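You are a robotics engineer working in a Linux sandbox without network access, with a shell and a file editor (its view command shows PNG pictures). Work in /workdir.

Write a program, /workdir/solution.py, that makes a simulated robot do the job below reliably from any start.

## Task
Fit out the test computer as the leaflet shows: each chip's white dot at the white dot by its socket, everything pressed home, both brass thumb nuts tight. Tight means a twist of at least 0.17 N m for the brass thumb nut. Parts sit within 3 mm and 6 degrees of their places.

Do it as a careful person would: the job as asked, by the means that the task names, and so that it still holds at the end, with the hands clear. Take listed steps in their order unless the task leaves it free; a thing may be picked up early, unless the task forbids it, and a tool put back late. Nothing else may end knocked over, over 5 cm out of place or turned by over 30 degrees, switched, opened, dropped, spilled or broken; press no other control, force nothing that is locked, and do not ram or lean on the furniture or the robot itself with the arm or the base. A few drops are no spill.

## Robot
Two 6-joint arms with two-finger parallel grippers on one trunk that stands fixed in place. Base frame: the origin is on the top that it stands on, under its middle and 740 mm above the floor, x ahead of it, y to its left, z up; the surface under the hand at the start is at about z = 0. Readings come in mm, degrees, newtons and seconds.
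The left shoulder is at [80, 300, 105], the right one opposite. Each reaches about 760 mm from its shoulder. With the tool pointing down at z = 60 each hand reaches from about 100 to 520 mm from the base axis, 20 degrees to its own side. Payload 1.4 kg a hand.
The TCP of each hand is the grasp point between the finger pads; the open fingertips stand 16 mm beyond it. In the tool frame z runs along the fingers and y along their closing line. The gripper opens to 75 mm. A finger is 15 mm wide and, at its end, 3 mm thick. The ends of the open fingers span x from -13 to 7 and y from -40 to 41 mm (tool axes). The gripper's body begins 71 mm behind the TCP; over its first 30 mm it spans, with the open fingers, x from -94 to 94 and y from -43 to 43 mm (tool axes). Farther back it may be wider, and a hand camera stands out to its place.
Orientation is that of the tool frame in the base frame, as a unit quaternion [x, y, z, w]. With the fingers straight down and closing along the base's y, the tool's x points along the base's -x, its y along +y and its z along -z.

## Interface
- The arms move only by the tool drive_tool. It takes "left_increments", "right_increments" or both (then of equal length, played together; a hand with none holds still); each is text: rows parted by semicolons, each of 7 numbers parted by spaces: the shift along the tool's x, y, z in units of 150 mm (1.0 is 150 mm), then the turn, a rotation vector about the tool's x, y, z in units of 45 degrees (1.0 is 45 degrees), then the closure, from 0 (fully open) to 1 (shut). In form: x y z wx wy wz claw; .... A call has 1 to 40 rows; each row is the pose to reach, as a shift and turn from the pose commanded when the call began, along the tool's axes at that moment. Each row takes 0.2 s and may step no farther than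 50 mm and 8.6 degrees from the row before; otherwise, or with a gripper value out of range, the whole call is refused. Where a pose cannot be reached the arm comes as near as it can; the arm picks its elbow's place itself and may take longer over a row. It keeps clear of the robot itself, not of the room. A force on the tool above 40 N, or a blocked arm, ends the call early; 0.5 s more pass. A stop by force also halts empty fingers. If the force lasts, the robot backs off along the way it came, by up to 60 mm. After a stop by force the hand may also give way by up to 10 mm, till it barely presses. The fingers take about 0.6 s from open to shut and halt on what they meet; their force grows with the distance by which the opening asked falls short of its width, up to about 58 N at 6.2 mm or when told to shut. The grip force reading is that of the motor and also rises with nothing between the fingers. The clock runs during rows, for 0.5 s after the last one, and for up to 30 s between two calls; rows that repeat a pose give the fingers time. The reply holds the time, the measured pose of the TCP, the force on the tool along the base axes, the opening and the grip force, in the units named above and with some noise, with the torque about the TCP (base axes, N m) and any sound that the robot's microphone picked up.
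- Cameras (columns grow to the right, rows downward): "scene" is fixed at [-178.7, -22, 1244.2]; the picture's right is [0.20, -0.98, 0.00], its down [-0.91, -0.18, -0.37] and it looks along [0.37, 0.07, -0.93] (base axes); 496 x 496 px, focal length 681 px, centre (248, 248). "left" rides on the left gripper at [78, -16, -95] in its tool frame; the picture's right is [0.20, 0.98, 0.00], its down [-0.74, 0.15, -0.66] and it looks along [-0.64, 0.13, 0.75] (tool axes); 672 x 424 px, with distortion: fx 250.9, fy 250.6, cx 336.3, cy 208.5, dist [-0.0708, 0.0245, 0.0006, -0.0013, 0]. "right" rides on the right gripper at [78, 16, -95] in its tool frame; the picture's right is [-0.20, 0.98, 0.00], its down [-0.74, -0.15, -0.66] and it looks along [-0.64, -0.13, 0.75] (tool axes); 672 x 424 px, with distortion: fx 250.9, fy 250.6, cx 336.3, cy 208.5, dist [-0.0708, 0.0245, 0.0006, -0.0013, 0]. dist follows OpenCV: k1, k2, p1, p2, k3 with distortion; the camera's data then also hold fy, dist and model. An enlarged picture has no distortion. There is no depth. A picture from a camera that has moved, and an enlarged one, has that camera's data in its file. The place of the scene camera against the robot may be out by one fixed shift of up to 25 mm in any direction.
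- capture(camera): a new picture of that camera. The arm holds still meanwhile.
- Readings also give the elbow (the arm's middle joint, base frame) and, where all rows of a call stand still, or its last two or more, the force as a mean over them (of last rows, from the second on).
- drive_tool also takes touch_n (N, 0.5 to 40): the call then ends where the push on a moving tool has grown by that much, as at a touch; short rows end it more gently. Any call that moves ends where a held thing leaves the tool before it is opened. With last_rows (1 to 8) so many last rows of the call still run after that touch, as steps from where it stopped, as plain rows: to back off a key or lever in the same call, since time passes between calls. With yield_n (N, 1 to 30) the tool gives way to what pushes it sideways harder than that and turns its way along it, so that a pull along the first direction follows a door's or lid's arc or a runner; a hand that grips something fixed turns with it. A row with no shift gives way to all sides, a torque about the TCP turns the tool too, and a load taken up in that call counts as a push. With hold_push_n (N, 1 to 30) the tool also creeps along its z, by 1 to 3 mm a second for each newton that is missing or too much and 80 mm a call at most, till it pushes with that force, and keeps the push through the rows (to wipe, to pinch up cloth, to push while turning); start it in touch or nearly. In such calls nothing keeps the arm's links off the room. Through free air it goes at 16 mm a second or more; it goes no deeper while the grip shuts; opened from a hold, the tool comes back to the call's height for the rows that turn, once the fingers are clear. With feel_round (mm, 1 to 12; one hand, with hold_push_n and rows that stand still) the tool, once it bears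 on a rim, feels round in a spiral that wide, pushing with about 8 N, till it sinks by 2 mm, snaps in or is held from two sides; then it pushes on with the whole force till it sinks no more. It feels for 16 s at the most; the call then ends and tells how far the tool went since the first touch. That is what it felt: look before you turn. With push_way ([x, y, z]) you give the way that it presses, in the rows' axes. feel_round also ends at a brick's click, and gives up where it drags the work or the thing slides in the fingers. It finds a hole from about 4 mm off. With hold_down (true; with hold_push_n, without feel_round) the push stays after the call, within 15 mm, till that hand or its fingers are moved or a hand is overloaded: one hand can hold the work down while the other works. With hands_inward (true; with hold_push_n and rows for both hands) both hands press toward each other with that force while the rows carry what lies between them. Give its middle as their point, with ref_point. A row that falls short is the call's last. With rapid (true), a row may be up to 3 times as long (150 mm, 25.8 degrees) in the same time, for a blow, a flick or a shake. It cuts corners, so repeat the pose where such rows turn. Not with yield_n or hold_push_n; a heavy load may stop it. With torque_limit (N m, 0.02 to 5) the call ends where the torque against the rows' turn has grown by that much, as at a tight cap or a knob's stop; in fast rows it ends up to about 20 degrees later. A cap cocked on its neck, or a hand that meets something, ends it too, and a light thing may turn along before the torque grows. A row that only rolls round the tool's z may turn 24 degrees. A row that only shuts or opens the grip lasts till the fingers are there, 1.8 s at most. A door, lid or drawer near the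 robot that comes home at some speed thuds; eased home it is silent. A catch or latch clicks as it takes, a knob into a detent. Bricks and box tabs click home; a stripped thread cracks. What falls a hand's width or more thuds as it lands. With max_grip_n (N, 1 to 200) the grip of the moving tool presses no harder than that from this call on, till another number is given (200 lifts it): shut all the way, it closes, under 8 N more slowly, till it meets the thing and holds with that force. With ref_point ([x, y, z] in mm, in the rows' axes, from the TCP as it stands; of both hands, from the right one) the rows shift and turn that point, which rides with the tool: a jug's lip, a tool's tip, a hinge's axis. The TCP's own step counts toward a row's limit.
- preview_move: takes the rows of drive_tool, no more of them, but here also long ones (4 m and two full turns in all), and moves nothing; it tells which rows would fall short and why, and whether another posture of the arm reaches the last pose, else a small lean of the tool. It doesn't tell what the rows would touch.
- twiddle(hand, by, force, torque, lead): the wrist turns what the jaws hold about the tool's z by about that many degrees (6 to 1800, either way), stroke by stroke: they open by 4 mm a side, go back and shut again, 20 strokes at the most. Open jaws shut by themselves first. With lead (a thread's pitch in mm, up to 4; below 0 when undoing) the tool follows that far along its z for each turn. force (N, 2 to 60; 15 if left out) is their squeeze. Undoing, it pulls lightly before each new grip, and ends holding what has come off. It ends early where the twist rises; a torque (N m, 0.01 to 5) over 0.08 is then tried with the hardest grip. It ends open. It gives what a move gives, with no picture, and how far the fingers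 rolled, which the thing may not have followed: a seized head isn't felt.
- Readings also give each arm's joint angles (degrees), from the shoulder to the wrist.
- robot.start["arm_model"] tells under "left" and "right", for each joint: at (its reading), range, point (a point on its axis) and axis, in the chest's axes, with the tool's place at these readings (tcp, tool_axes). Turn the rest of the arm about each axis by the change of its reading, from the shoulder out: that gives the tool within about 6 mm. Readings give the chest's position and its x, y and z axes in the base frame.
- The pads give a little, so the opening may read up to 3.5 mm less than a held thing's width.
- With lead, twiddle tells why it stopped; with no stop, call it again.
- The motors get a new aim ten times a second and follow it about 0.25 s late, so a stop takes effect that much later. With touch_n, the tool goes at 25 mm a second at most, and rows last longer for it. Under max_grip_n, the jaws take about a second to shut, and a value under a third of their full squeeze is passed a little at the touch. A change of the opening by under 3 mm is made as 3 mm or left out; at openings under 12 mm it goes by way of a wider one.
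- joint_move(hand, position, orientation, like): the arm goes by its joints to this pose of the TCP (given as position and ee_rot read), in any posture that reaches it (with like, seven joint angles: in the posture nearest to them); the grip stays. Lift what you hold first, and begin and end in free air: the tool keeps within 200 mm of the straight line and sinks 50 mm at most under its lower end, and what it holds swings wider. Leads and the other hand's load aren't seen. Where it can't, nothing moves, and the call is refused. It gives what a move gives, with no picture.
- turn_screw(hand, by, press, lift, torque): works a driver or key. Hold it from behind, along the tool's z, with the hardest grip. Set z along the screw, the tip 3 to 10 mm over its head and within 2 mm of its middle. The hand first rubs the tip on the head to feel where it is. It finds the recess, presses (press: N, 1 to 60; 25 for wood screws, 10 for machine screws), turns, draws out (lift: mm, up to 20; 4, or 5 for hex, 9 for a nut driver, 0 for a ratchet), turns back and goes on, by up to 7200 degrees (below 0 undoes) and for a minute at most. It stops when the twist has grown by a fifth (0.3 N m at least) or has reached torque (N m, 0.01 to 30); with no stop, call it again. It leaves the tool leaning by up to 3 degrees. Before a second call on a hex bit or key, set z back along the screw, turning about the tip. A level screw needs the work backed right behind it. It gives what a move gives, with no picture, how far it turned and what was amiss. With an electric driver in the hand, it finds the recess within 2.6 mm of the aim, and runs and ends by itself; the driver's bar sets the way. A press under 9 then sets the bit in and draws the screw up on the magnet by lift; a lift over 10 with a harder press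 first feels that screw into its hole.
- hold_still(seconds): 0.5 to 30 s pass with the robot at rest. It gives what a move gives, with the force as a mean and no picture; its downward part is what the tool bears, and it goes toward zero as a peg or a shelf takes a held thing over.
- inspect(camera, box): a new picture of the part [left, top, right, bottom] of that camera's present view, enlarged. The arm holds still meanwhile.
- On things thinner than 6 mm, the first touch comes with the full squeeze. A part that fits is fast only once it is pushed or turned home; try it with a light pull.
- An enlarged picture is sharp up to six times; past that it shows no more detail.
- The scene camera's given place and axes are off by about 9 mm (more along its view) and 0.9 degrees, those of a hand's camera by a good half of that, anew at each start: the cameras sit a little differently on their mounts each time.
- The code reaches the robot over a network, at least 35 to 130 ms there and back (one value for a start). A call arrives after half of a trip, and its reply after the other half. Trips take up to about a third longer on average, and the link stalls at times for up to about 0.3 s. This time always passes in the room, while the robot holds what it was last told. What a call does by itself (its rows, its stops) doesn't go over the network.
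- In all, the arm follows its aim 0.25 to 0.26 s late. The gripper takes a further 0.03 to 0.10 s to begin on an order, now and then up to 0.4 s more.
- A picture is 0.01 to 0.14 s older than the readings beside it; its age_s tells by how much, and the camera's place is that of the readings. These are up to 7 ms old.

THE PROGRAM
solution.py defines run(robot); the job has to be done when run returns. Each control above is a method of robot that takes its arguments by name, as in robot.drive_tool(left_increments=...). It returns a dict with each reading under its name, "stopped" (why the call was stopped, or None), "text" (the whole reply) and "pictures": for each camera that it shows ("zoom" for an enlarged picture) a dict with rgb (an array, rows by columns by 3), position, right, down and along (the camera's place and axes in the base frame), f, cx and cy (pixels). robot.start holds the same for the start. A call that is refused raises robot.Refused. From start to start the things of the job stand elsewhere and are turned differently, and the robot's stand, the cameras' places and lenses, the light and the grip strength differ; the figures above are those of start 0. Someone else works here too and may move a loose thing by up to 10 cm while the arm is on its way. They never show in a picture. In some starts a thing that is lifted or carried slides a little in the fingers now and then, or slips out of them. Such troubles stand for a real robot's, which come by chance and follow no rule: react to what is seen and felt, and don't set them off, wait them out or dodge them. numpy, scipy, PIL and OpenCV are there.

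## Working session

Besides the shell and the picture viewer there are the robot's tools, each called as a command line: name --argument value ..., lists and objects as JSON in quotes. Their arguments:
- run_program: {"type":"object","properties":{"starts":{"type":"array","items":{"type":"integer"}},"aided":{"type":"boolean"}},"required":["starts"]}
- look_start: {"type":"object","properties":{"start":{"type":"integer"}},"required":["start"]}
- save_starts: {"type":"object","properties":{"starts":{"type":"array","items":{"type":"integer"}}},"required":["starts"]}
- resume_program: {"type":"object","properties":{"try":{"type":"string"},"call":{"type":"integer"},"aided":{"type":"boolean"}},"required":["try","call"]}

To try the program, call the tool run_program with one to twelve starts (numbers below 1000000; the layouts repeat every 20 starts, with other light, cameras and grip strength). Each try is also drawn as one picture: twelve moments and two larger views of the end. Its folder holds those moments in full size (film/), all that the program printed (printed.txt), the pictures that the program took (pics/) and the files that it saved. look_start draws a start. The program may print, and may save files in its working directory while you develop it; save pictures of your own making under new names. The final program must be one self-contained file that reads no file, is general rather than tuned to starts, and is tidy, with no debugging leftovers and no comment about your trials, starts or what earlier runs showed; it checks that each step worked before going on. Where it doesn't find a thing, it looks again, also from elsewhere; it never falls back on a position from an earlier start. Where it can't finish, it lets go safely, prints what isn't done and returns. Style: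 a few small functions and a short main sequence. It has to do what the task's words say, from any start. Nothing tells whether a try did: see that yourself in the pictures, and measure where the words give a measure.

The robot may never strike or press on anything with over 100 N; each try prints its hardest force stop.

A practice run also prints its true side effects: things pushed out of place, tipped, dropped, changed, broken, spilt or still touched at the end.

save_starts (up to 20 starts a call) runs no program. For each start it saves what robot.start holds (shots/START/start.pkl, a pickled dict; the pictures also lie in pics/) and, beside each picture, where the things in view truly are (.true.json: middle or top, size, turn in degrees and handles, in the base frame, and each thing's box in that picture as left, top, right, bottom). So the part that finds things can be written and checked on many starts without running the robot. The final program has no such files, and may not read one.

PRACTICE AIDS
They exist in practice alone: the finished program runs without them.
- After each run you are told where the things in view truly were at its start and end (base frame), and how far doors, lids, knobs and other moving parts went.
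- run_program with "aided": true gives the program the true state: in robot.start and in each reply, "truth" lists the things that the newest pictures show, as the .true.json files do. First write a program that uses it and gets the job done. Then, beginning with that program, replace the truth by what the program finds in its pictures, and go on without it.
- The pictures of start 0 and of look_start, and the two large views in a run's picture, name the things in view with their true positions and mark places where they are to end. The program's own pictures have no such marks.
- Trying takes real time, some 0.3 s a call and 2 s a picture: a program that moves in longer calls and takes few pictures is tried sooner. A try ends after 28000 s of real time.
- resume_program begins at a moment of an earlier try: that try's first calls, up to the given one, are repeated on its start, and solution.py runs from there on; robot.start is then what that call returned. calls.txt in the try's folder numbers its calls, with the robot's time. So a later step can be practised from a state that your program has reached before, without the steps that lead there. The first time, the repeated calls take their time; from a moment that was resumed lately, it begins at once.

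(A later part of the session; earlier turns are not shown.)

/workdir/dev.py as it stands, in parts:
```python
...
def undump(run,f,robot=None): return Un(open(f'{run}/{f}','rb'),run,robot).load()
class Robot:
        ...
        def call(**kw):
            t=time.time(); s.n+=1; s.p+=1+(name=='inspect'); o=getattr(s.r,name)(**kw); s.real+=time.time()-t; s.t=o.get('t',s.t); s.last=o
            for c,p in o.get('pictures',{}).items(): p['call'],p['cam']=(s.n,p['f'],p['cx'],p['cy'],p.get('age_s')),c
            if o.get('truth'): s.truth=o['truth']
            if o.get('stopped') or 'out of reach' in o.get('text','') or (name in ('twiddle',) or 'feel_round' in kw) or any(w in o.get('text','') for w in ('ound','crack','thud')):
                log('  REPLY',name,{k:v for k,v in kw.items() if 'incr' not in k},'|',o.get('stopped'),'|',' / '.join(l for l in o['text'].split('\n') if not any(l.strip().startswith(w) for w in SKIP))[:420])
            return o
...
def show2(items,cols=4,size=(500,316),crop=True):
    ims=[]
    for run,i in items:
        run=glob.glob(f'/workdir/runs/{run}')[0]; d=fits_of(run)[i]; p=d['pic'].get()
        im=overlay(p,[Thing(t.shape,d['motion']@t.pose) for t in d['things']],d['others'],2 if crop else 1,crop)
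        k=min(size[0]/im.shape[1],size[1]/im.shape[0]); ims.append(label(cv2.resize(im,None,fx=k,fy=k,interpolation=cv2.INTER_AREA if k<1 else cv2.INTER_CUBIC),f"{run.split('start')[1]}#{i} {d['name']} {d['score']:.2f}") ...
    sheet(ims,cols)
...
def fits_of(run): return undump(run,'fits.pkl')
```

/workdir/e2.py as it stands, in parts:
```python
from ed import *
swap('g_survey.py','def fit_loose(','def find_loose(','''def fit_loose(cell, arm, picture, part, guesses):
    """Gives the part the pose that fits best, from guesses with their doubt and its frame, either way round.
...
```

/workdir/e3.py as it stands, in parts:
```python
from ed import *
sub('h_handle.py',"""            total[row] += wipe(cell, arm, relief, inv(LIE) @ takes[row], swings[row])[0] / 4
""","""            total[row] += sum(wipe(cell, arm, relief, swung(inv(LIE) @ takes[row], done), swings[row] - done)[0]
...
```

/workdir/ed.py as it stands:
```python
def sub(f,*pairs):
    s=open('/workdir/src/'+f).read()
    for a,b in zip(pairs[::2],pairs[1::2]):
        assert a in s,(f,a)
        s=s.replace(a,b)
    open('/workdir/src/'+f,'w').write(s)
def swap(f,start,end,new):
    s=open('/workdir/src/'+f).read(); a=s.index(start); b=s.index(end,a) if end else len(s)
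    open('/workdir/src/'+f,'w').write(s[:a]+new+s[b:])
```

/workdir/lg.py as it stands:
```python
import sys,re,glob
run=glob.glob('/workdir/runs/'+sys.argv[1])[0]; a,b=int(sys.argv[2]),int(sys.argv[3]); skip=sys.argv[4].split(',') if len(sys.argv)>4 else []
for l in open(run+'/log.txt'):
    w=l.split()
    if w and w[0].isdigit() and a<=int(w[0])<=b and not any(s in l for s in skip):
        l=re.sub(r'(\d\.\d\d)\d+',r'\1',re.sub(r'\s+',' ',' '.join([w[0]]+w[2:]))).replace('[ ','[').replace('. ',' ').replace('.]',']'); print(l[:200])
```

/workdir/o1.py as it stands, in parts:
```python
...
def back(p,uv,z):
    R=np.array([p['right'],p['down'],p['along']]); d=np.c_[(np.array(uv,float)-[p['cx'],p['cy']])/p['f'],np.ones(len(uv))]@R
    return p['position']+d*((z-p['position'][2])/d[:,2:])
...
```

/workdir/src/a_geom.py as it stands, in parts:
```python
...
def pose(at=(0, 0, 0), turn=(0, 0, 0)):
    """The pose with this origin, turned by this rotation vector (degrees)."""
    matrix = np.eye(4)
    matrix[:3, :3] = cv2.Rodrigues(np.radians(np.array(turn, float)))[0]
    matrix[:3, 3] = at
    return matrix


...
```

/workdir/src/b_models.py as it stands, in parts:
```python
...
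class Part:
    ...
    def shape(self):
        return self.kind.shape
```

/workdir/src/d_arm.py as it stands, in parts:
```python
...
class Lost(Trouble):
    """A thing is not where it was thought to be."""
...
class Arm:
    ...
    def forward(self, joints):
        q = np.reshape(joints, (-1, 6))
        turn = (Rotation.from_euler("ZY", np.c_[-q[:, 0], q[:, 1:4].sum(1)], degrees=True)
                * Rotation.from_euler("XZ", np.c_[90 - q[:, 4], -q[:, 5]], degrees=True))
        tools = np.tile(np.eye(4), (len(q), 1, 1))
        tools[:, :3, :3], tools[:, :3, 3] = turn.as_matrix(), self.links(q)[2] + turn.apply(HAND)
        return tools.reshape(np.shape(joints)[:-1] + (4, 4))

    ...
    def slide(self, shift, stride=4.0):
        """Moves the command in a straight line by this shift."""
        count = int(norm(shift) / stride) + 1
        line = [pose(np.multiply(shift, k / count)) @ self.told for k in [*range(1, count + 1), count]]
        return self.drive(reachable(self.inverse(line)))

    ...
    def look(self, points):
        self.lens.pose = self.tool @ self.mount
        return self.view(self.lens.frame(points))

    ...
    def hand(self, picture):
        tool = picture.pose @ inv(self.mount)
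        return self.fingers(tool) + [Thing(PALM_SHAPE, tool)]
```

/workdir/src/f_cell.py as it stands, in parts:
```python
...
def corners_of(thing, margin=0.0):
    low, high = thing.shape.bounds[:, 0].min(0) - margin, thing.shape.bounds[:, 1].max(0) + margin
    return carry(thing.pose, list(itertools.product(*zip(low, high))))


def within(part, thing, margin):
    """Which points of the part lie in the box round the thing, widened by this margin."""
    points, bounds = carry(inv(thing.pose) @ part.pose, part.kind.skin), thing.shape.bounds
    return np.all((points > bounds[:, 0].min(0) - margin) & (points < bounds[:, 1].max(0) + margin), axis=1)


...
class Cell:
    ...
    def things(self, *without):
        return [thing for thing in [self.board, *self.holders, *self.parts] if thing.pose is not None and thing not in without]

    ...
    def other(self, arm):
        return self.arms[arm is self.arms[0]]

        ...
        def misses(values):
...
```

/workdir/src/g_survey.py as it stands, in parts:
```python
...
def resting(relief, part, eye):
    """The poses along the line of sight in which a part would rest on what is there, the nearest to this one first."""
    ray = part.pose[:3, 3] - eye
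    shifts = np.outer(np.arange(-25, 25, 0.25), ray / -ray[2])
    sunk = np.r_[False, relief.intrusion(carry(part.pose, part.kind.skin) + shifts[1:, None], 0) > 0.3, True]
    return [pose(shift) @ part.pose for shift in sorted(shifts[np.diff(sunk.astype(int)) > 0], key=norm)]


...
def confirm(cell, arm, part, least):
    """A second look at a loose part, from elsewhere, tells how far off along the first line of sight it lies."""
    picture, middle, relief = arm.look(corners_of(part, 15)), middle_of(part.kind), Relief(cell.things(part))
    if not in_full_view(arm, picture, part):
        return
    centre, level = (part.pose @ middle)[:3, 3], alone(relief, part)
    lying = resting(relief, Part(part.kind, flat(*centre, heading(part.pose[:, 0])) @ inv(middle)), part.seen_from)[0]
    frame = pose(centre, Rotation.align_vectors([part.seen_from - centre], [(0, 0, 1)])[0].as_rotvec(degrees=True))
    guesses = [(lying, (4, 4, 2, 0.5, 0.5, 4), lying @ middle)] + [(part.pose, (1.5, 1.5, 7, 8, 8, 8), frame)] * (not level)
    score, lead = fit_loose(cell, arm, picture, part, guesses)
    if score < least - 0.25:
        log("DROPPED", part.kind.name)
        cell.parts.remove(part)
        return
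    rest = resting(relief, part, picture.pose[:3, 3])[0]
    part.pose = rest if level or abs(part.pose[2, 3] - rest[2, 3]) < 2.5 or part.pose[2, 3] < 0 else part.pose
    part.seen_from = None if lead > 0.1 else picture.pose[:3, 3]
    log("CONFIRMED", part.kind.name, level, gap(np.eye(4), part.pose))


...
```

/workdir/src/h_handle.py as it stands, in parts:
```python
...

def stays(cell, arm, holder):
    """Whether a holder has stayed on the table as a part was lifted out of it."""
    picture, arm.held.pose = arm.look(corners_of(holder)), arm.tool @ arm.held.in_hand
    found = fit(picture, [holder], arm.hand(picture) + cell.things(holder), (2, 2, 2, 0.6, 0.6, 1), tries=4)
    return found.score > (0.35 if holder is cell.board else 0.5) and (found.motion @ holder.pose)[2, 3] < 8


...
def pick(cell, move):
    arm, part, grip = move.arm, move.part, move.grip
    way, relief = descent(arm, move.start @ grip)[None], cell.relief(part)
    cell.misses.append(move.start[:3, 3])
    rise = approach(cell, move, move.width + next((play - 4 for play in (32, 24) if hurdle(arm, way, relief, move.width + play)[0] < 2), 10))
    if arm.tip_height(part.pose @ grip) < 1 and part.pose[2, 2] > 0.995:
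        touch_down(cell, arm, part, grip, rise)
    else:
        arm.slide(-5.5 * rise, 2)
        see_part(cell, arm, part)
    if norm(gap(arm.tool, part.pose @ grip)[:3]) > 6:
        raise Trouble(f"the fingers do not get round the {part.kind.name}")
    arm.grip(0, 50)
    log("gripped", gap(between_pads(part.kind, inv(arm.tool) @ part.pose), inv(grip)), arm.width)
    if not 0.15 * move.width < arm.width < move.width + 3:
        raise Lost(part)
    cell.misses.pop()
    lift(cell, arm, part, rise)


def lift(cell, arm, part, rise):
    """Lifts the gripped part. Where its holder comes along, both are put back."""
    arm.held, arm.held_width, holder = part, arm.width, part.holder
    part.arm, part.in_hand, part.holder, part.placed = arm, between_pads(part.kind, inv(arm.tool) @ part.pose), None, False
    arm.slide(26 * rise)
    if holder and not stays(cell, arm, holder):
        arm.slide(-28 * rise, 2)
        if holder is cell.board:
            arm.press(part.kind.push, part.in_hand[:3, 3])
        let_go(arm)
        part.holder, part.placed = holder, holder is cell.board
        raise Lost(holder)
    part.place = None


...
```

```bash
cd /workdir; python lg.py 076_start116 888 925 | cut -c1-170 | head -48; ls runs/076_start116/film | head -20
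```

```text
888 fit#544 sight BOARD 0.88 n=426 [0.7 1.1 0.8 0.4 -0.1 -0.2] 0.1s
888 fit#545 seated 14
888 seen at seat 0.92 0.26 0.89 [-0.06 -0.13 0.13 -0.08 0.71 -0.12]
888 CHECKPOINT
888 STEP 15 clamp bar
888 MOVE clamp bar left True grip 3.79 [485.7 40.37 0.54 -0.19 0.25 -91.62] [-120.67 34.71] tilt -29.99 [-3.24 0 18.86]
894 fit#546 sight clamp bar 0.14 n=660 [24.1 -0 1.7 -0 -0 0.7] 0.6s
894 TROUBLE Lost('the clamp bar is not where it was')
898 LOOKOUT left [40 25 60 83 90 0]
899 fit#547 search BOARD 0.72 n=461 [-0.9 3.4 -2 0.3 0.2 -0.4] 0.4s
900 LOOKOUT left [60 25 60 83 110 -100]
901 fit#548 search BOARD 0.76 n=274 [2.2 2.3 -0.2 0.1 -0.2 -0.5] 0.2s
902 fit#549 fit_holder TRAY 0.91 n=527 [0.8 -5.2 -0.1 0.2 -0 0.5] 0.1s
903 LOOKOUT left [40 0 90 83 90 0]
904 fit#550 search BOARD 0.84 n=292 [-0.4 3.4 -1.8 0.3 0.2 -0.2] 0.1s
905 fit#551 fit_holder TRAY 0.87 n=558 [0.5 0.2 -0.4 -0.1 0.2 -0.2] 0.1s
906 LOOKOUT left [40 0 90 60 70 100]
907 fit#552 search BOARD 0.79 n=226 [0.3 -0.3 -0.6 0 0 -0.4] 0.1s
908 fit#553 fit_holder RACK 0.99 n=525 [1.2 2.4 0.7 0.1 0.1 0.4] 0.1s
909 LOOKOUT left [40 0 90 83 110 -100]
910 fit#554 search BOARD 0.57 n=170 [1.8 6 -2.1 0.8 -0.4 -0.4] 0.2s
911 fit#555 fit_holder TRAY 0.99 n=181 [-0.8 -0.1 -0.4 -0 0 0 ] 0.0s
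912 LOOKOUT left [60 25 60 83 70 100]
913 fit#556 search BOARD 0.86 n=148 [-1.1 -0.7 -0.4 0.1 0.3 -0.5] 0.0s
914 fit#557 fit_holder RACK 1.00 n=169 [0.1 -0.1 0.6 -0.1 -0 -0.1] 0.0s
915 LOOKOUT left [20 0 90 83 110 -50]
916 fit#558 search BOARD 0.78 n=143 [-0 7.9 -6.1 1.2 -0.1 -0.3] 0.1s
917 fit#559 fit_holder TRAY 1.00 n=93 [0.1 1.2 0.4 0 0.3 0.3] 0.0s
918 LOOKOUT left [40 0 90 83 90 100]
919 fit#560 search BOARD 0.86 n=431 [-1.3 0.8 -1.9 0.1 0.3 -0.6] 0.1s
919 candidate 0.16 [449.92 6.22 3.9 ] -1
920 fit#561 fit_loose BAR 0.80 n=310 [-2.3 0.5 -3.7 -0.1 1.6 -1.4] 0.7s
920 fit#562 fit_loose BAR 0.80 n=310 [-1.6 0.5 -4.7 -0.1 2.1 -1.4] 0.6s
920 score clamp bar [np.float64(0.8)] [395.66 7.51 20.33 -0.13 2.08 -1.8 ]
920 FOUND clamp bar loose [396.12 7.54 19.58 -0.13 2.08 -1.8 ]
921 LOOKOUT left [20 35 60 83 70 100]
922 fit#563 search BOARD 0.82 n=302 [0 3.3 -3 0.3 -0.1 -0.4] 0.1s
923 fit#564 fit_loose BAR 0.36 n=459 [4.1 1.3 -1.5 0 -0 -0.4] 0.6s
923 fit#565 fit_loose BAR 0.40 n=459 [3.5 0.5 -5 -1.7 -4.6 0.2] 0.6s
923 score clamp bar [np.float64(0.36)] [399.27 8.81 19.83 0 -0.03 -2.21]
923 DROPPED clamp bar
924 LOOKOUT left [80 25 60 83 70 100]
925 fit#566 search BOARD 0.94 n=13 [-0.3 -1.9 -1.2 -0.2 0.1 -0.1] 0.0s
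925 candidate 0.17 [142.25 -333.7 3.9 ] -1
00_0s.png
01_62s.png
02_131s.png
03_239s.png
04_367s.png
05_563s.png
06_816s.png
07_1005s.png
08_1240s.png
09_1613s.png
10_1993s.png
11_2340s.png
```

```bash
cd /workdir; python -c "
from dev import *; show2([('076_start116',i) for i in (546,547,560,562,563,564)],3,(672,424),crop=False)"
```

```text
(no output)
```

View /workdir/v/a.png

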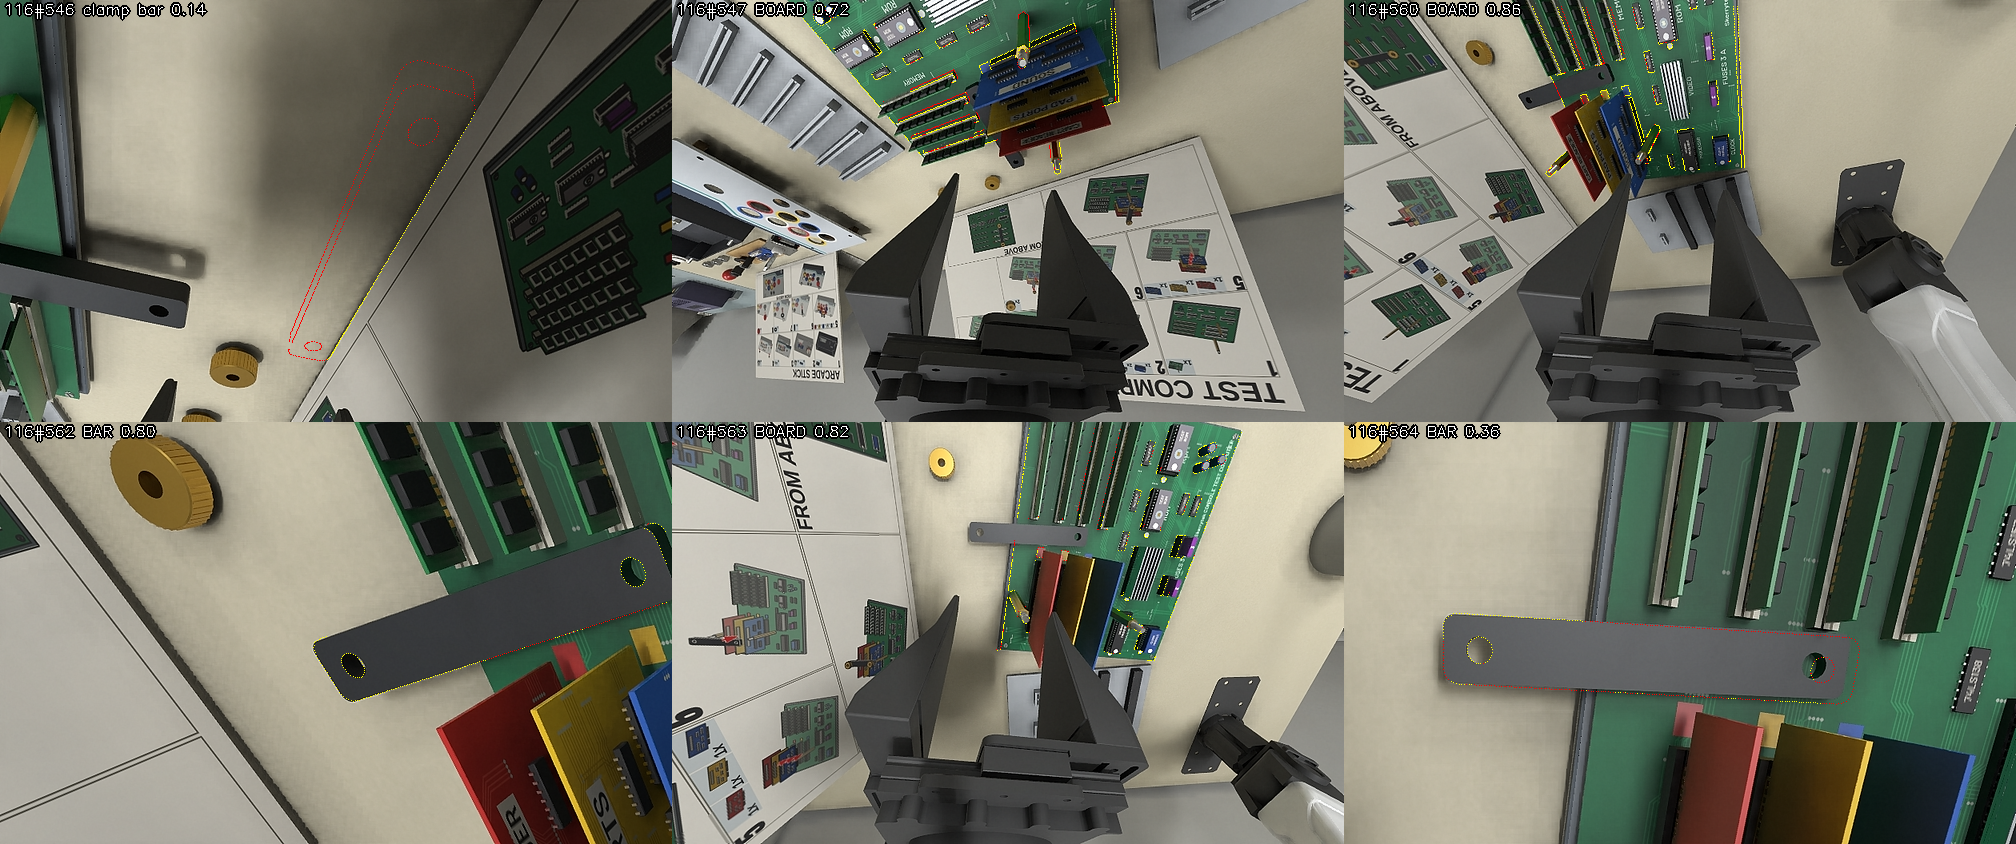

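```bash
cd /workdir; python - <<'EOF'
import cv2,numpy as np
ims=[cv2.imread(f'/workdir/runs/076_start116/film/{n}.png') for n in ('07_1005s','08_1240s','09_1613s','10_1993s')]
print(ims[0].shape)
cv2.imwrite('/workdir/v/a.png',np.hstack([cv2.resize(i,(480,int(480*i.shape[0]/i.shape[1]))) for i in ims]))
EOF
python lg.py 076_start116 636 700 | grep -v "fit#" | cut -c1-190 | head -60
```

```text
(400, 640, 3)
636 held [-7 6 2] tilt 1 est 0 w 2.7 F [-0.3 -1.8 5.8]
637 miss [-0.27 -0.98 -5.08 -0.23 0.33 0.06] in hand [0.02 0.04 -0.1 -0.07 0.02 -0.03]
638 held [-7 6 2] tilt 1 est 1 w 2.7 F [-1.9 -1.6 6.4]
639 held [-6 5 2] tilt 1 est 1 w 2.7 F [-1.3 -2.4 6.3]
640 held [-7 6 2] tilt 1 est 1 w 2.7 F [1.4 3.3 8.4]
641 held [-7 6 2] tilt 1 est 1 w 2.7 F [-1.1 -2 8.6]
642 miss [-1.5 -0.9 -4.72 -0.52 0.59 0.27] in hand [0.05 0.02 -0.09 -0 0.02 -0.13]
643 held [-6 6 2] tilt 1 est 1 w 2.7 F [-1.6 -1.8 8 ]
644 held [-6 6 1] tilt 2 est 1 w 2.7 F [0 -0.4 9.2]
645 held [-7 6 2] tilt 2 est 1 w 2.7 F [1.5 0.8 9.1]
646 held [-6 6 2] tilt 2 est 1 w 2.7 F [-1 -0.2 7.4]
647 miss [-3.02 -0.8 -4.65 -0.35 1.19 -0.01] in hand [0.02 0.12 -0.08 0.05 0.03 -0.06]
648 held [-6 6 2] tilt 2 est 1 w 2.7 F [-0.1 -0.9 8 ]
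649 held [-5 5 2] tilt 2 est 1 w 2.7 F [1.1 0 10.1]
650 held [-6 6 2] tilt 2 est 1 w 2.7 F [-1.3 -1.3 8.3]
651 held [-5 6 2] tilt 2 est 1 w 2.7 F [0.9 -0.7 8 ]
652 miss [-2.42 -0.72 -4.56 -0.58 0.87 0.18] in hand [0.06 0.14 -0.13 0.06 -0.02 -0.11]
653 held [-5 6 2] tilt 1 est 1 w 2.7 F [-3.6 -4 7.8]
654 held [-6 5 1] tilt 1 est 1 w 2.7 F [1.3 0.7 9 ]
655 held [-5 5 2] tilt 1 est 0 w 2.7 F [0.2 -0.3 8.9]
656 held [-4 5 2] tilt 1 est 0 w 2.7 F [-1.5 -2.5 8.1]
657 miss [-0.96 -0.82 -4.51 -0.44 0.25 0.07] in hand [0.03 -0.01 -0.08 0 -0 -0.12]
658 held [-5 5 2] tilt 1 est 1 w 2.7 F [1.8 1.1 10.5]
659 held [-5 5 2] tilt 1 est 1 w 2.7 F [0.8 0.9 10 ]
660 held [-5 5 2] tilt 1 est 1 w 2.7 F [1.6 0.3 10.5]
661 held [-5 5 2] tilt 1 est 0 w 2.7 F [-1.2 -1.1 8.8]
662 miss [0.92 -1.23 -4.58 -0.65 0.19 0.16] in hand [-0.03 0.14 -0.12 0.13 -0.02 -0.18]
663 held [-6 5 3] tilt 2 est 1 w 2.7 F [1.5 0.8 15.7]
664 held [-4 5 4] tilt 9 est 1 w 2.7 F [-0.6 -2.3 26 ]
665 held [-4 6 2] tilt 9 est 1 w 2.7 F [-0.9 -1.5 12.5]
666 held [-2 6 9] tilt 9 est 1 w 2.7 F [-0.9 -2.2 31.3]
667 held [-5 6 2] tilt 7 est 1 w 2.7 F [0.6 1.5 12.1]
668 SLID 0.48 0.65
668 pushed 22 6.87 6.58 [-0.72 -0.15 4.77 2.71 -0.94 0.59] [0.6 1.5 12.1]
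669 held [-3 7 12] tilt 6 est 2 w 2.7 F [-1.5 -0.1 33.8]
670 held [-6 6 4] tilt 6 est 3 w 2.7 F [-0.7 1.2 11.5]
671 pushed 22 5.74 7.62 [-0.09 0.79 3.37 3.04 -1.03 0.01] [-0.7 1.2 11.5]
672 held [-5 5 4] tilt 6 est 3 w 2.7 F [-0.5 0 5.3]
673 held [-8 6 4] tilt 20 est 17 w 2.7 F [0 1.9 -1.5]
677 SHOWN 0.57 0.67 [-1.19 0 -2.33 0.03 -3.38 0.01]
678 held [-5 6 0] tilt 1 est 0 w 2.7 F [-5.1 -6.4 -2.5]
680 TROUBLE Lost('the board, tray or rack is not where it was')
681 held [-6 7 0] tilt 1 est 0 w 2.7 F [-4.4 -3.8 -1.3]
683 held [-7 4 1] tilt 14 est 15 w 2.7 F [1.5 1.7 1.7]
685 held [-9 6 1] tilt 24 est 24 w 2.7 F [-0.7 -0.8 -0.8]
689 SHOWN 0.73 0.78 [0.49 -0.18 0.12 0.07 0.63 0.12]
690 held [-6 7 1] tilt 1 est 0 w 2.7 F [-4.2 -5.6 -2 ]
691 miss [-1.13 -0.94 -11.78 -0.7 0 0.37] in hand [0.13 -0.01 -0.08 0.06 0.04 0.11]
692 held [-7 6 1] tilt 4 est 4 w 2.7 F [0.8 0.5 2.7]
693 held [-7 6 1] tilt 3 est 4 w 2.7 F [-3.5 -3.8 0 ]
694 held [-7 7 0] tilt 2 est 1 w 2.7 F [0.9 1.6 2.8]
695 held [-6 8 1] tilt 2 est 1 w 2.7 F [-1.7 -2.3 0.9]
696 miss [-1.88 -1.96 -0.1 -0.1 0.77 -0.22] in hand [0.19 0.05 -0.09 0.02 -0.01 0.1 ]
697 held [-6 7 1] tilt 1 est 0 w 2.7 F [0.7 1.2 2.2]
698 held [-6 7 1] tilt 1 est 1 w 2.7 F [-1.7 -2.9 -0.2]
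699 held [-6 6 0] tilt 1 est 1 w 2.7 F [1.1 -0.4 0.4]
700 held [-6 7 0] tilt 1 est 1 w 2.7 F [0.4 0 0.7]
```

View /workdir/v/a.png

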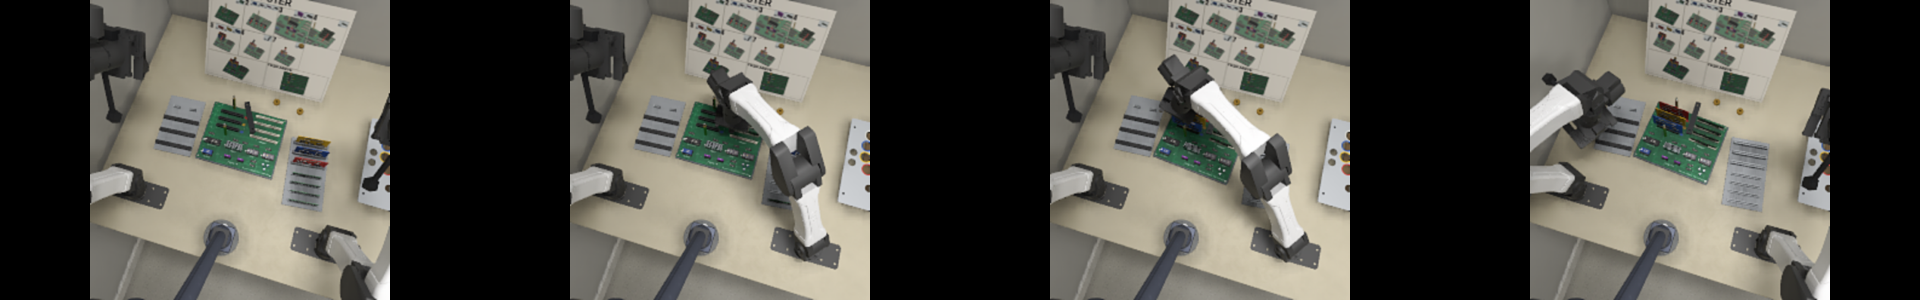

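```bash
cd /workdir; python - <<'EOF'
import cv2,numpy as np
ims=[cv2.imread(f'/workdir/runs/076_start116/film/{n}.png')[40:300,180:480] for n in ('00_0s','04_367s','05_563s','06_816s','07_1005s')]
cv2.imwrite('/workdir/v/a.png',np.hstack([cv2.resize(i,None,fx=1.3,fy=1.3,interpolation=cv2.INTER_CUBIC) for i in ims]))
EOF
grep -nE "STEP [4-8] |MOVE (fuse|heat)|gripped|touched" runs/076_start116/log.txt | sed -n 6,30p | cut -c1-190
```

```text
400: 275    508 gripped [-0.25 -0.    0.13  0.   -0.25 -0.  ] 15.1
423: 298    548 STEP 5 fuse
425: 298    548 MOVE fuse left False grip 12.91300345873826 [456.99  91.71  -0.14  -0.05  -0.01  94.48] [-329.67 -131.25] tilt 26.999999999999986 [ 9.15  0.   16.83]
429: 307    569 touched -3.7773210993174544 [ 0.04  0.79 -0.13 -0.1  -0.03  0.18] [-0.6  1.4  2. ]
430: 308    571 gripped [-0.16 -0.    0.36  0.   -0.03 -0.  ] 18.0
435: 314    588 MOVE fuse left True grip 5.646911591236626 [127.32 -39.55   0.     0.     0.    30.  ] [120.78  93.75] tilt -1.4033418597069752e-14 [-1.   0.  16.3]
439: 322    602 touched 2.5115851944435406 [ 1.   -0.87 -0.15  0.28 -0.26  0.74] [-0.9 -1.2  6.1]
440: 323    604 gripped [-1.05 -0.    0.13 -0.    0.22  0.  ] 17.8
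536: 387    713 STEP 6 fuse
537: 387    713 MOVE fuse right False grip 14.070832384839118 [ 492.94   -4.8     5.09   -0.08   -0.21 -110.91] [-329.98   -0.41] tilt -30.000000000000004 [ 8.24 -0.01 17.66]
541: 400    738 gripped [ 1.22 -2.14  2.19  7.51 -0.06 12.99] 17.8
546: 406    754 MOVE fuse left True grip 4.097615543341554 [ 162.97   -5.21    0.     -0.     -0.   -150.  ] [84.34 17.42] tilt -1.4033418597069752e-14 [ 1.   0.  16.3]
550: 417    774 touched 1.3999929102920703 [ 0.84  0.49 -0.18  0.01 -0.27 -0.25] [-0.3  0.8  6.2]
551: 418    777 gripped [-0.46  0.    0.18 -0.    0.27  0.  ] 17.8
642: 479    888 STEP 7 heat sink
643: 479    888 MOVE heat sink left False grip 4.589206017774586 [397.77 362.04  -0.09   0.35   0.32  34.55] [-270.45 -401.59] tilt -29.999999999999996 [-3.24  0.   17.66]
647: 487    908 touched -0.4265830011653762 [-0.14 -0.6   0.03  0.17  0.12  0.1 ] [-0.3 -0.9  6.5]
648: 488    910 gripped [-0.72  0.    0.62 -0.   -0.37 -0.  ] 18.4
653: 494    929 MOVE heat sink left True grip 1.1148453724102514 [ 127.32  -39.55    0.     -0.     -0.   -120.  ] [158.59  83.04] tilt -1.4033418597069752e-14 [ 1.   0.  16.3]
657: 504    944 touched -1.0803153016991978 [ 0.23 -0.5  -0.31  0.12 -0.26  0.08] [ 0.3 -3.   4.1]
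658: 505    946 gripped [-1.28  0.    0.55 -0.   -0.08 -0.  ] 18.4
687: 531    995 STEP 8 memory module
692: 543   1017 gripped [ 0.65 -0.    1.15 -0.    0.12 -0.  ] 2.7
732: 576   1078 gripped [ 0.44 -0.    0.92  0.    0.04 -0.  ] 2.7
795: 623   1162 gripped [ 0.01  0.    2.93  0.    0.25 -0.  ] 2.7
```

View /workdir/v/a.png

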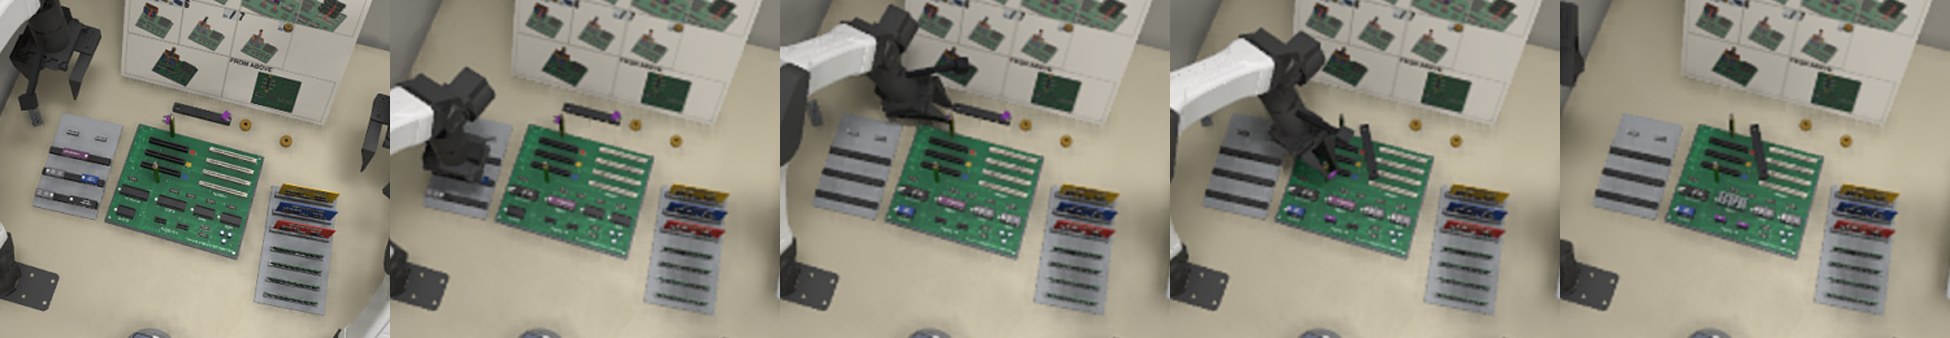

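```bash
cd /workdir; grep -nE "fuse" runs/076_start116/log.txt | grep -E "FOUND|CONF|score" | cut -c1-170; python lg.py 076_start116 388 406 | cut -c1-170; grep -nE "MOVE fuse|gripped" runs/070_start76/log.txt | sed -n 6,14p | cut -c1-190; python -c "
from dev import *
F=fits_of(glob.glob('/workdir/runs/076_start116')[0]); I=[i for i,d in enumerate(F) if d['pic'].call and 388<=d['pic'].call[0]<=406]; print(I); show2([('076_start116',i) for i in I],3,(672,424),crop=False)"
```

```text
74:  70    131 score fuse [np.float64(0.85), np.float64(0.57)] [ 490.81   -3.47    8.77   -5.09   -2.27 -111.95]
75:  70    131 FOUND fuse loose [ 491.95   -4.04    7.52   -5.09   -2.27 -111.95]
79:  71    131 score fuse [np.float64(0.52), np.float64(0.71)] [454.58  92.21   3.33   0.1   -0.15  94.01]
80:  71    131 FOUND fuse loose [457.23  91.95  -0.17   0.1   -0.15  94.01]
102:  80    147 score fuse [np.float64(0.77), np.float64(0.56)] [ 492.94   -4.8     5.09   -0.08   -0.21 -110.91]
103:  80    147 CONFIRMED fuse False [ 492.94   -4.8     5.09   -0.08   -0.21 -110.91]
106:  81    147 score fuse [np.float64(0.76), np.float64(0.45)] [457.    91.63  -0.64  -0.05  -0.01  94.48]
107:  81    147 CONFIRMED fuse True [456.99  91.71  -0.14  -0.05  -0.01  94.48]
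393 fit#265 sight fuse 0.74 n=67 [-0.4 1.6 -1.7 -0.5 0 -1.3] 0.7s
395 fit#266 sight fuse 0.68 n=131 [0.7 -1.1 0.7 -0 0.4 0.1] 0.3s
399 fit#267 sight fuse 0.71 n=120 [-0.2 -0.4 0.2 -0.3 0.2 -0.2] 0.6s
400 gripped [1.22 -2.14 2.19 7.51 -0.06 12.99] 17.8
401 held [-8 6 4] tilt 90 est 2 w 17.8 F [-0.4 0.7 -0.5]
402 held [-10 -4 -0] tilt 89 est 0 w 17.8 F [0.9 -0.5 0.1]
403 held [-10 -3 1] tilt 89 est 0 w 17.8 F [-0.9 -1 0.5]
404 held [-10 -4 1] tilt 89 est 0 w 17.8 F [-2.7 -2.7 8.8]
406 MOVE fuse left True grip 4.09 [162.97 -5.21 0 -0 -0 -150 ] [84.34 17.42] tilt -1.40e-14 [1 0 16.3]
369: 276    525 MOVE fuse left False grip 13.77558736172602 [456.3   94.    -0.08   0.21  -0.17  94.6 ] [-329.11 -133.  ] tilt 26.999999999999986 [ 9.15  0.   16.83]
374: 285    550 gripped [ 0.13 -0.    0.29  0.    0.14 -0.  ] 18.0
379: 291    567 MOVE fuse right True grip 6.534680752142867 [127.18 -39.     0.     0.     0.    30.  ] [120.4   94.24] tilt -1.4033418597069752e-14 [ 1.   0.  16.3]
386: 306    594 gripped [-1.43  0.    0.47 -0.   -0.25  0.  ] 18.0
507: 382    747 MOVE fuse right False grip 13.03177465183165 [ 491.65   -1.28    8.53   -1.02   -5.24 -111.55] [-328.96   -3.23] tilt -29.999999999999996 [ 8.24 -0.   17.66]
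511: 392    766 gripped [-0.52 -0.   -1.12  0.   -0.41 -0.  ] 17.9
516: 398    781 MOVE fuse right True grip 3.9816578149030057 [162.69  -4.52   0.     0.     0.   -60.  ] [84.27 17.76] tilt -1.4033418597069752e-14 [-1.   0.  16.3]
523: 411    799 gripped [-0.45  0.    0.45 -0.    0.04 -0.  ] 17.9
633: 496    964 gripped [-0.46  0.    0.59  0.   -0.38  0.  ] 18.5
[265, 266, 267]
```

View /workdir/v/a.png

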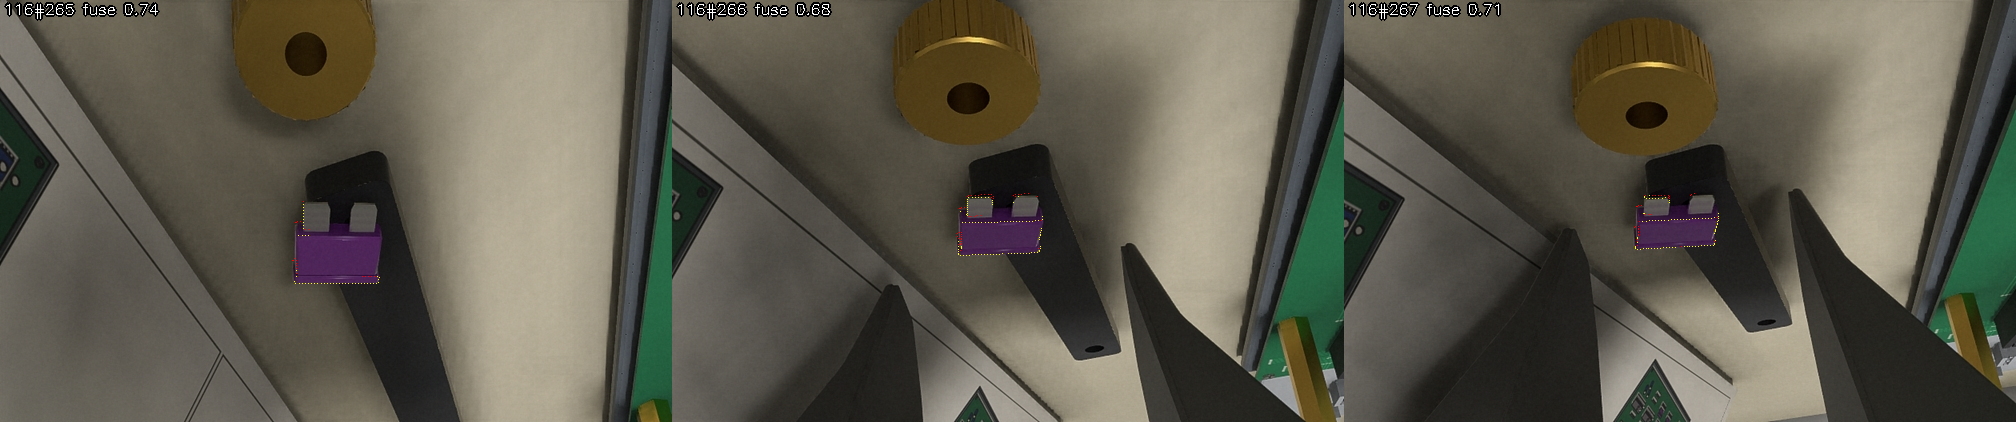

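```bash
cd /workdir; cat > e4.py <<'EOF'
from ed import *
sub('g_survey.py',"""    rest = resting(relief, part, picture.pose[:3, 3])[0]
    part.pose = rest if level or abs(part.pose[2, 3] - rest[2, 3]) < 2.5 or part.pose[2, 3] < 0 else part.pose
""","""    rest = resting(relief, part, picture.pose[:3, 3])[0]
    if level or part.pose[2, 3] < 0 or abs(part.pose[2, 3] - rest[2, 3]) < (4.5 if part.pose[2, 2] > 0.999 else 2.5):
        part.pose = rest
""")
sub('h_handle.py','''def stays(cell, arm, holder):
    """Whether a holder has stayed on the table as a part was lifted out of it."""
    picture, arm.held.pose = arm.look(corners_of(holder)), arm.tool @ arm.held.in_hand
    found = fit(picture, [holder], arm.hand(picture) + cell.things(holder), (2, 2, 2, 0.6, 0.6, 1), tries=4)
    return found.score > (0.35 if holder is cell.board else 0.5) and (found.motion @ holder.pose)[2, 3] < 8
''','''def beneath(cell, part):
    """The holder that a part stands in, or a loose part that it lies on or against; else None."""
    return part.holder or next((other for other in cell.parts if other is not part and not other.holder and within(part, other, 3).any()), None)


def stays(cell, arm, base):
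    """Whether a thing has stayed where it is as a part was lifted off it."""
    picture, arm.held.pose = arm.look(corners_of(base)), arm.tool @ arm.held.in_hand
    found = fit(picture, [base], arm.hand(picture) + cell.things(base), (2, 2, 2, 0.6, 0.6, 1), tries=4)
    return found.score > (0.5 if base in cell.holders else 0.35) and (found.motion @ base.pose - base.pose)[2, 3] < 8
''',"""        arm.slide(-5.5 * rise, 2)
""","""        arm.slide(-(4 if isinstance(beneath(cell, part), Part) else 5.5) * rise, 2)
""","""    cell.misses.pop()
    lift(cell, arm, part, rise)
""","""    lift(cell, arm, part, rise)
    cell.misses.pop()
""",'''    """Lifts the gripped part. Where its holder comes along, both are put back."""
    arm.held, arm.held_width, holder = part, arm.width, part.holder
''','''    """Lifts the gripped part. Where the thing beneath it comes along, both are put back."""
    arm.held, arm.held_width, holder, base = part, arm.width, part.holder, beneath(cell, part)
''',"    if holder and not stays(cell, arm, holder):","    if base and not stays(cell, arm, base):","""        raise Lost(holder)
""","""        raise Lost(base)
""")
EOF
python e4.py; grep -n "class Thing" -B2 -A6 src/a_geom.py; python lg.py 076_start135 641 800 held,fit#,LOOKOUT,candidate,score,FOUND | cut -c1-250 | head -60
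```

```text
114-
115-@dataclass(eq=False)
116:class Thing:
117-    shape: Shape
118-    pose: np.ndarray
641 seen at seat 0.84 0.21 0.19 [0.05 -0.17 0.21 -0.3 -0.2 -0.11]
641 CHECKPOINT
641 STEP 7 heat sink
641 MOVE heat sink left False DRAG 7.58 [132.51 335.32 -0.07 0.4 0.07 -86.31] [12.16 68.94] tilt 15.23 [2.31 2.42 29.03]
649 dragged [8.63 2.38 -7.46 1.55 -2.19 0.64] [-0.3 -1.3 0 ] [([139.0, 344.0, 6.0], [0.0, 13.0], 91.0, 0)]
656 CONFIRMED heat sink True [133.36 341.36 -0.01 -0.72 0.13 -86.88]
656 MOVE heat sink left False grip 17.62 [133.36 341.36 -0.01 0.13 0.73 93.12] [-28.5 300.92] tilt 29.99 [23.15 -6.2 16.66]
666 TROUBLE Trouble('the fingers do not get round the heat sink')
669 MOVE heat sink left False DRAG 6.65 [131.58 341.68 -0.01 0.13 0.73 93.15] [35 60.62] tilt -0.54 [-0.09 -3.03 28.35]
678 dragged [4.75 0.19 -5.13 0.47 -1.65 0.39] [-1.4 -0.7 -0.7] [([140.0, 342.0, 6.0], [0.0, 13.0], 96.0, 0)]
686 CONFIRMED heat sink True [133.99 339.7 -0.03 -0.92 0.55 -82.68]
686 MOVE heat sink left False DRAG 6.50 [133.99 339.7 -0.03 -0.92 0.55 -82.68] [35 60.62] tilt -0.55 [0.27 2.91 28.37]
694 dragged [3.79 0.08 -4.72 0.26 -1.61 0.43] [-0.5 -1 -0.4] [([144.0, 348.0, 6.0], [0.0, 13.0], 94.0, 0)]
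702 CONFIRMED heat sink True [137.22 345.57 -0.04 -0.9 0.68 -84.27]
702 MOVE heat sink left False DRAG 6.49 [137.22 345.57 -0.04 -0.9 0.68 -84.27] [17.5 30.31] tilt -0.47 [0.16 2.9 28.38]
711 dragged [4.16 -0.37 -4.57 0.23 -1.33 0.1 ] [-0.9 -1.8 0 ] [([146.0, 351.0, 6.0], [0.0, 13.0], 94.0, 0)]
719 CONFIRMED heat sink True [139.45 348.56 0.14 -0.97 0.68 -84.49]
719 MOVE heat sink left False DRAG 6.47 [139.45 348.56 0.14 -0.97 0.68 -84.49] [-12.16 68.94] tilt -0.52 [0.16 2.89 28.38]
729 dragged [4.69 -0.65 -4.08 0.35 -1.39 0.22] [-0.3 -1.3 0.9] [([144.0, 360.0, 6.0], [0.0, 13.0], 93.0, 0)]
736 CONFIRMED heat sink True [136.98 358.07 -0.16 -0.56 0.49 -85.26]
736 MOVE heat sink left True grip 9.61 [136.98 358.07 -0.16 -0.56 0.49 -85.26] [134.05 -9.79] tilt 10.0 [-11.99 0 16.93]
744 REPLY drive_tool {} | None | left hand out of reach, approached as far as the arm can: row 6 (row 6: the arm would meet the robot's body; short by 3.0 mm and 0.0 degrees) / left joints allow a tur
745 TROUBLE Trouble('the hand met something')
748 MOVE heat sink left False DRAG 6.44 [135.42 358.07 -0.16 -0.56 0.49 -85.19] [6.08 34.47] tilt -0.26 [0.09 3 28.36]
757 dragged [-1.88 -7.35 -0.72 -1.49 0.16 0.01] [-0.3 -2.4 2.1] [([145.0, 364.0, 7.0], [0.0, 15.0], 93.0, 2)]
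764 CONFIRMED heat sink True [138.32 362.26 0.15 -0.95 0.6 -85.01]
764 MOVE heat sink left True grip 13.53 [138.32 362.26 0.15 0.61 0.97 94.99] [132.7 -13.99] tilt -1.40e-14 [11 0 16.3]
771 REPLY drive_tool {} | None | left hand out of reach, approached as far as the arm can: row 4 (row 4: the arm would meet the robot's body; short by 4.0 mm and 0.0 degrees) / left joints allow a tur
773 touched 2.44 [3.47 -0.95 0.02 0.23 -0.32 0.09] [0.2 -0.1 -0.5]
776 REPLY drive_tool {} | None | left hand out of reach, approached as far as the arm can: row 5 (row 5: the arm would meet the robot's body; short by 4.0 mm and 0.0 degrees) / left joints allow a tur
778 touched -0.96 [-1.77 -0.05 -0.08 0.31 -0.03 0.14] [-0.5 1 -0.2]
779 gripped [1.58 0 0.04 -0 0.11 -0 ] 18.4
781 REPLY drive_tool {} | None | left hand out of reach, approached as far as the arm can: row 8 (row 8: the arm would meet the robot's body; short by 1.0 mm and 3.0 degrees) / left joints allow a tur
782 TROUBLE Trouble('the arm was stopped on its way')
790 MOVE heat sink left True grip 2.82 [249.12 506.67 0 0 0 -30 ] [21.9 -158.4] tilt 10.0 [-1.99 0 16.93]
798 touched 0.01 [1.4 0.39 -0.03 0.15 0.18 -0.19] [-0.7 0.3 6.3]
799 gripped [-1.06 -0 0.27 0 -0.01 -0 ] 18.7
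```

```bash
cd /workdir; grep -n "def gap" -A5 src/a_geom.py; grep -h "dragged" runs/07[0256]_*/log.txt | cut -c1-130 | awk 'NR%2==1' | head -24; cat > t93.py <<'EOF'
from dev import *
run=glob.glob('/workdir/runs/'+sys.argv[1])[0]; D=undump(run,'drives.pkl'); cell=undump(run,'cell.pkl')
for d in D:
    if int(sys.argv[2])<=d['n']<=int(sys.argv[3]):
        a=cell.arms[d['side']=='right']; T=a.forward(d['told']+d['offsets']); P=a.forward(d['joints']+d['offsets'])
        print(d['n'],'told',T[:3,3].round(1),'is',P[:3,3].round(1),'dq',(d['told']-d['joints']).round(2),d['joints'].round(),'F',d['force'])
EOF
python t93.py 076_start135 689 695
```

```text
56:def gap(a, b):
57-    """Shift and turn from pose a to pose b, along the base axes."""
58-    return np.r_[b[:3, 3] - a[:3, 3], turn_of(b @ inv(a))]
59-
60-
61-def nudged(matrix, step):
 348    722 dragged [-5.34  8.14  0.98  1.25  1.11 -0.43] [-1.9  3.6  2.9] [([161.0, 219.0, 3.0], [0.0, 5.0], 178.0, 90), ([239.0,
 284    562 dragged [-1.95  4.64  0.97  0.69  0.51 -0.45] [-1.9  1.8  2.8] [([159.0, 268.0, 3.0], [0.0, 5.0], 91.0, 90), ([363.0, 
 260    486 dragged [ 1.64  4.06 -1.84  0.4   0.05  0.04] [1.5 2.4 2.4] [([134.0, 691.0, 3.0], [0.0, 5.0], -45.0, 90), ([201.0, 48
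 313    602 dragged [-0.78  7.05  1.22  1.16 -0.01 -0.65] [0.  2.  3.1] [([-23.0, 412.0, 3.0], [0.0, 5.0], -52.0, 90), ([131.0, 17
 354    684 dragged [-3.73  5.18  0.46  0.75  0.43 -0.06] [-2.7  2.3  2.6] [([164.0, 215.0, 3.0], [0.0, 5.0], 178.0, 90), ([239.0,
 356    655 dragged [-12.25   3.13   1.53   0.13   2.32   0.41] [-3.2  1.3  4.9] [([239.0, 206.0, 26.0], [17.0, 36.0], 90.0, 0), (
 278    504 dragged [ 6.2   7.92  3.29  1.29 -1.21  0.29] [0.9 0.9 3.8] [([134.0, 691.0, 3.0], [0.0, 5.0], -45.0, 90), ([204.0, 48
 260    520 dragged [-0.49  7.36  1.16  1.67  0.08 -0.41] [-0.6  2.4  2.2] [([-23.0, 412.0, 3.0], [0.0, 5.0], -52.0, 90), ([132.0,
 431    788 dragged [ 2.15 14.58  3.1   3.15 -0.5  -0.25] [-0.2  2.2  5.8] [([75.0, -94.0, 3.0], [0.0, 5.0], 143.0, 89), ([239.0, 
 314    585 dragged [-6.87  8.98 -0.03  1.62  1.68 -0.38] [-2.4  2.2  2.3] [([129.0, 319.0, 3.0], [0.0, 5.0], 87.0, 90), ([429.0, 
 255    456 dragged [ 2.02  2.59 -1.88  0.27  0.13  0.3 ] [0.5 1.1 1.3] [([134.0, 691.0, 3.0], [0.0, 5.0], -45.0, 90), ([203.0, 48
 360    662 dragged [-3.83 -4.15  3.44 -0.88  1.28 -0.23] [-2.3 -1.6  5.1] [([39.0, 430.0, 3.0], [0.0, 5.0], -52.0, 90), ([189.0, 
 381    706 dragged [-13.54  -1.02 -10.28   0.31   3.37  -0.54] [-2.2 -1.1 -0.2] [([397.0, 259.0, 9.0], [6.0, 11.0], 136.0, 90), (
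 417    779 dragged [-9.3  -0.8  -8.77  0.02  2.56  0.2 ] [-3.7  0.2  0. ] [([403.0, 264.0, 9.0], [6.0, 11.0], 136.0, 90), ([239.0
 456    851 dragged [-9.43 -0.74 -9.37  0.37  2.55 -0.27] [-2.9  0.2 -0.2] [([412.0, 269.0, 9.0], [6.0, 11.0], 136.0, 90), ([239.0
 501    931 dragged [-6.1   0.53 -9.64  0.5   1.68  0.14] [-2.4 -0.5 -0.2] [([421.0, 280.0, 9.0], [6.0, 11.0], 132.0, 90), ([239.0
 324    572 dragged [-3.92 -2.01 -9.97 -1.38  1.29  0.09] [-2.6 -0.4 -0.8] [([474.0, 453.0, 3.0], [0.0, 5.0], 146.0, 90), ([420.0,
 428    807 dragged [-1.45  6.49  1.63  1.27  0.36  0.17] [0.  1.7 2.6] [([189.0, 306.0, 26.0], [17.0, 36.0], 90.0, 1), ([44.0, 61
 262    472 dragged [-0.1   2.25 -2.04 -0.14  0.51  0.38] [1.2 1.6 0.8] [([134.0, 691.0, 3.0], [0.0, 5.0], -45.0, 90), ([204.0, 48
 649   1174 dragged [ 8.63  2.38 -7.46  1.55 -2.19  0.64] [-0.3 -1.3  0. ] [([139.0, 344.0, 6.0], [0.0, 13.0], 91.0, 0)]
 694   1272 dragged [ 3.79  0.08 -4.72  0.26 -1.61  0.43] [-0.5 -1.  -0.4] [([144.0, 348.0, 6.0], [0.0, 13.0], 94.0, 0)]
 729   1345 dragged [ 4.69 -0.65 -4.08  0.35 -1.39  0.22] [-0.3 -1.3  0.9] [([144.0, 360.0, 6.0], [0.0, 13.0], 93.0, 0)]
690 told [135.  348.2  38.3] is [135.3 348.4  38.3] dq [ 0.41  0.15 -0.01  0.12  0.26  0.44] [-27. -17. 142.  69. 104.  46.] F [0.3 1.1 1.8]
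692 told [134.7 342.5  33.8] is [135.2 342.1  35. ] dq [-0.09  0.41  0.14 -0.29  0.15 -0.12] [-25. -18. 143.  68. 103.  47.] F [-0.9  1.4  1.3]
693 told [133.8 339.   27.8] is [133.2 338.8  28.9] dq [ 0.05  0.48  0.03 -0.33  0.01  0.15] [-25. -18. 144.  67. 103.  48.] F [1.5 1.  1.5]
694 told [175.  402.7  24.7] is [173.4 400.1  24.4] dq [ 0.01  0.62 -0.63  0.03  0.35 -0.04] [-35.  -3. 133.  60. 105.  37.] F [-0.5 -1.  -0.4]
695 told [175.2 402.8  64.6] is [174.9 402.   63.1] dq [ 0.07 -0.4  -0.14  0.09  0.22 -0.02] [-35.  -6. 126.  70. 105.  37.] F [-1.1 -0.3 -1.2]
```

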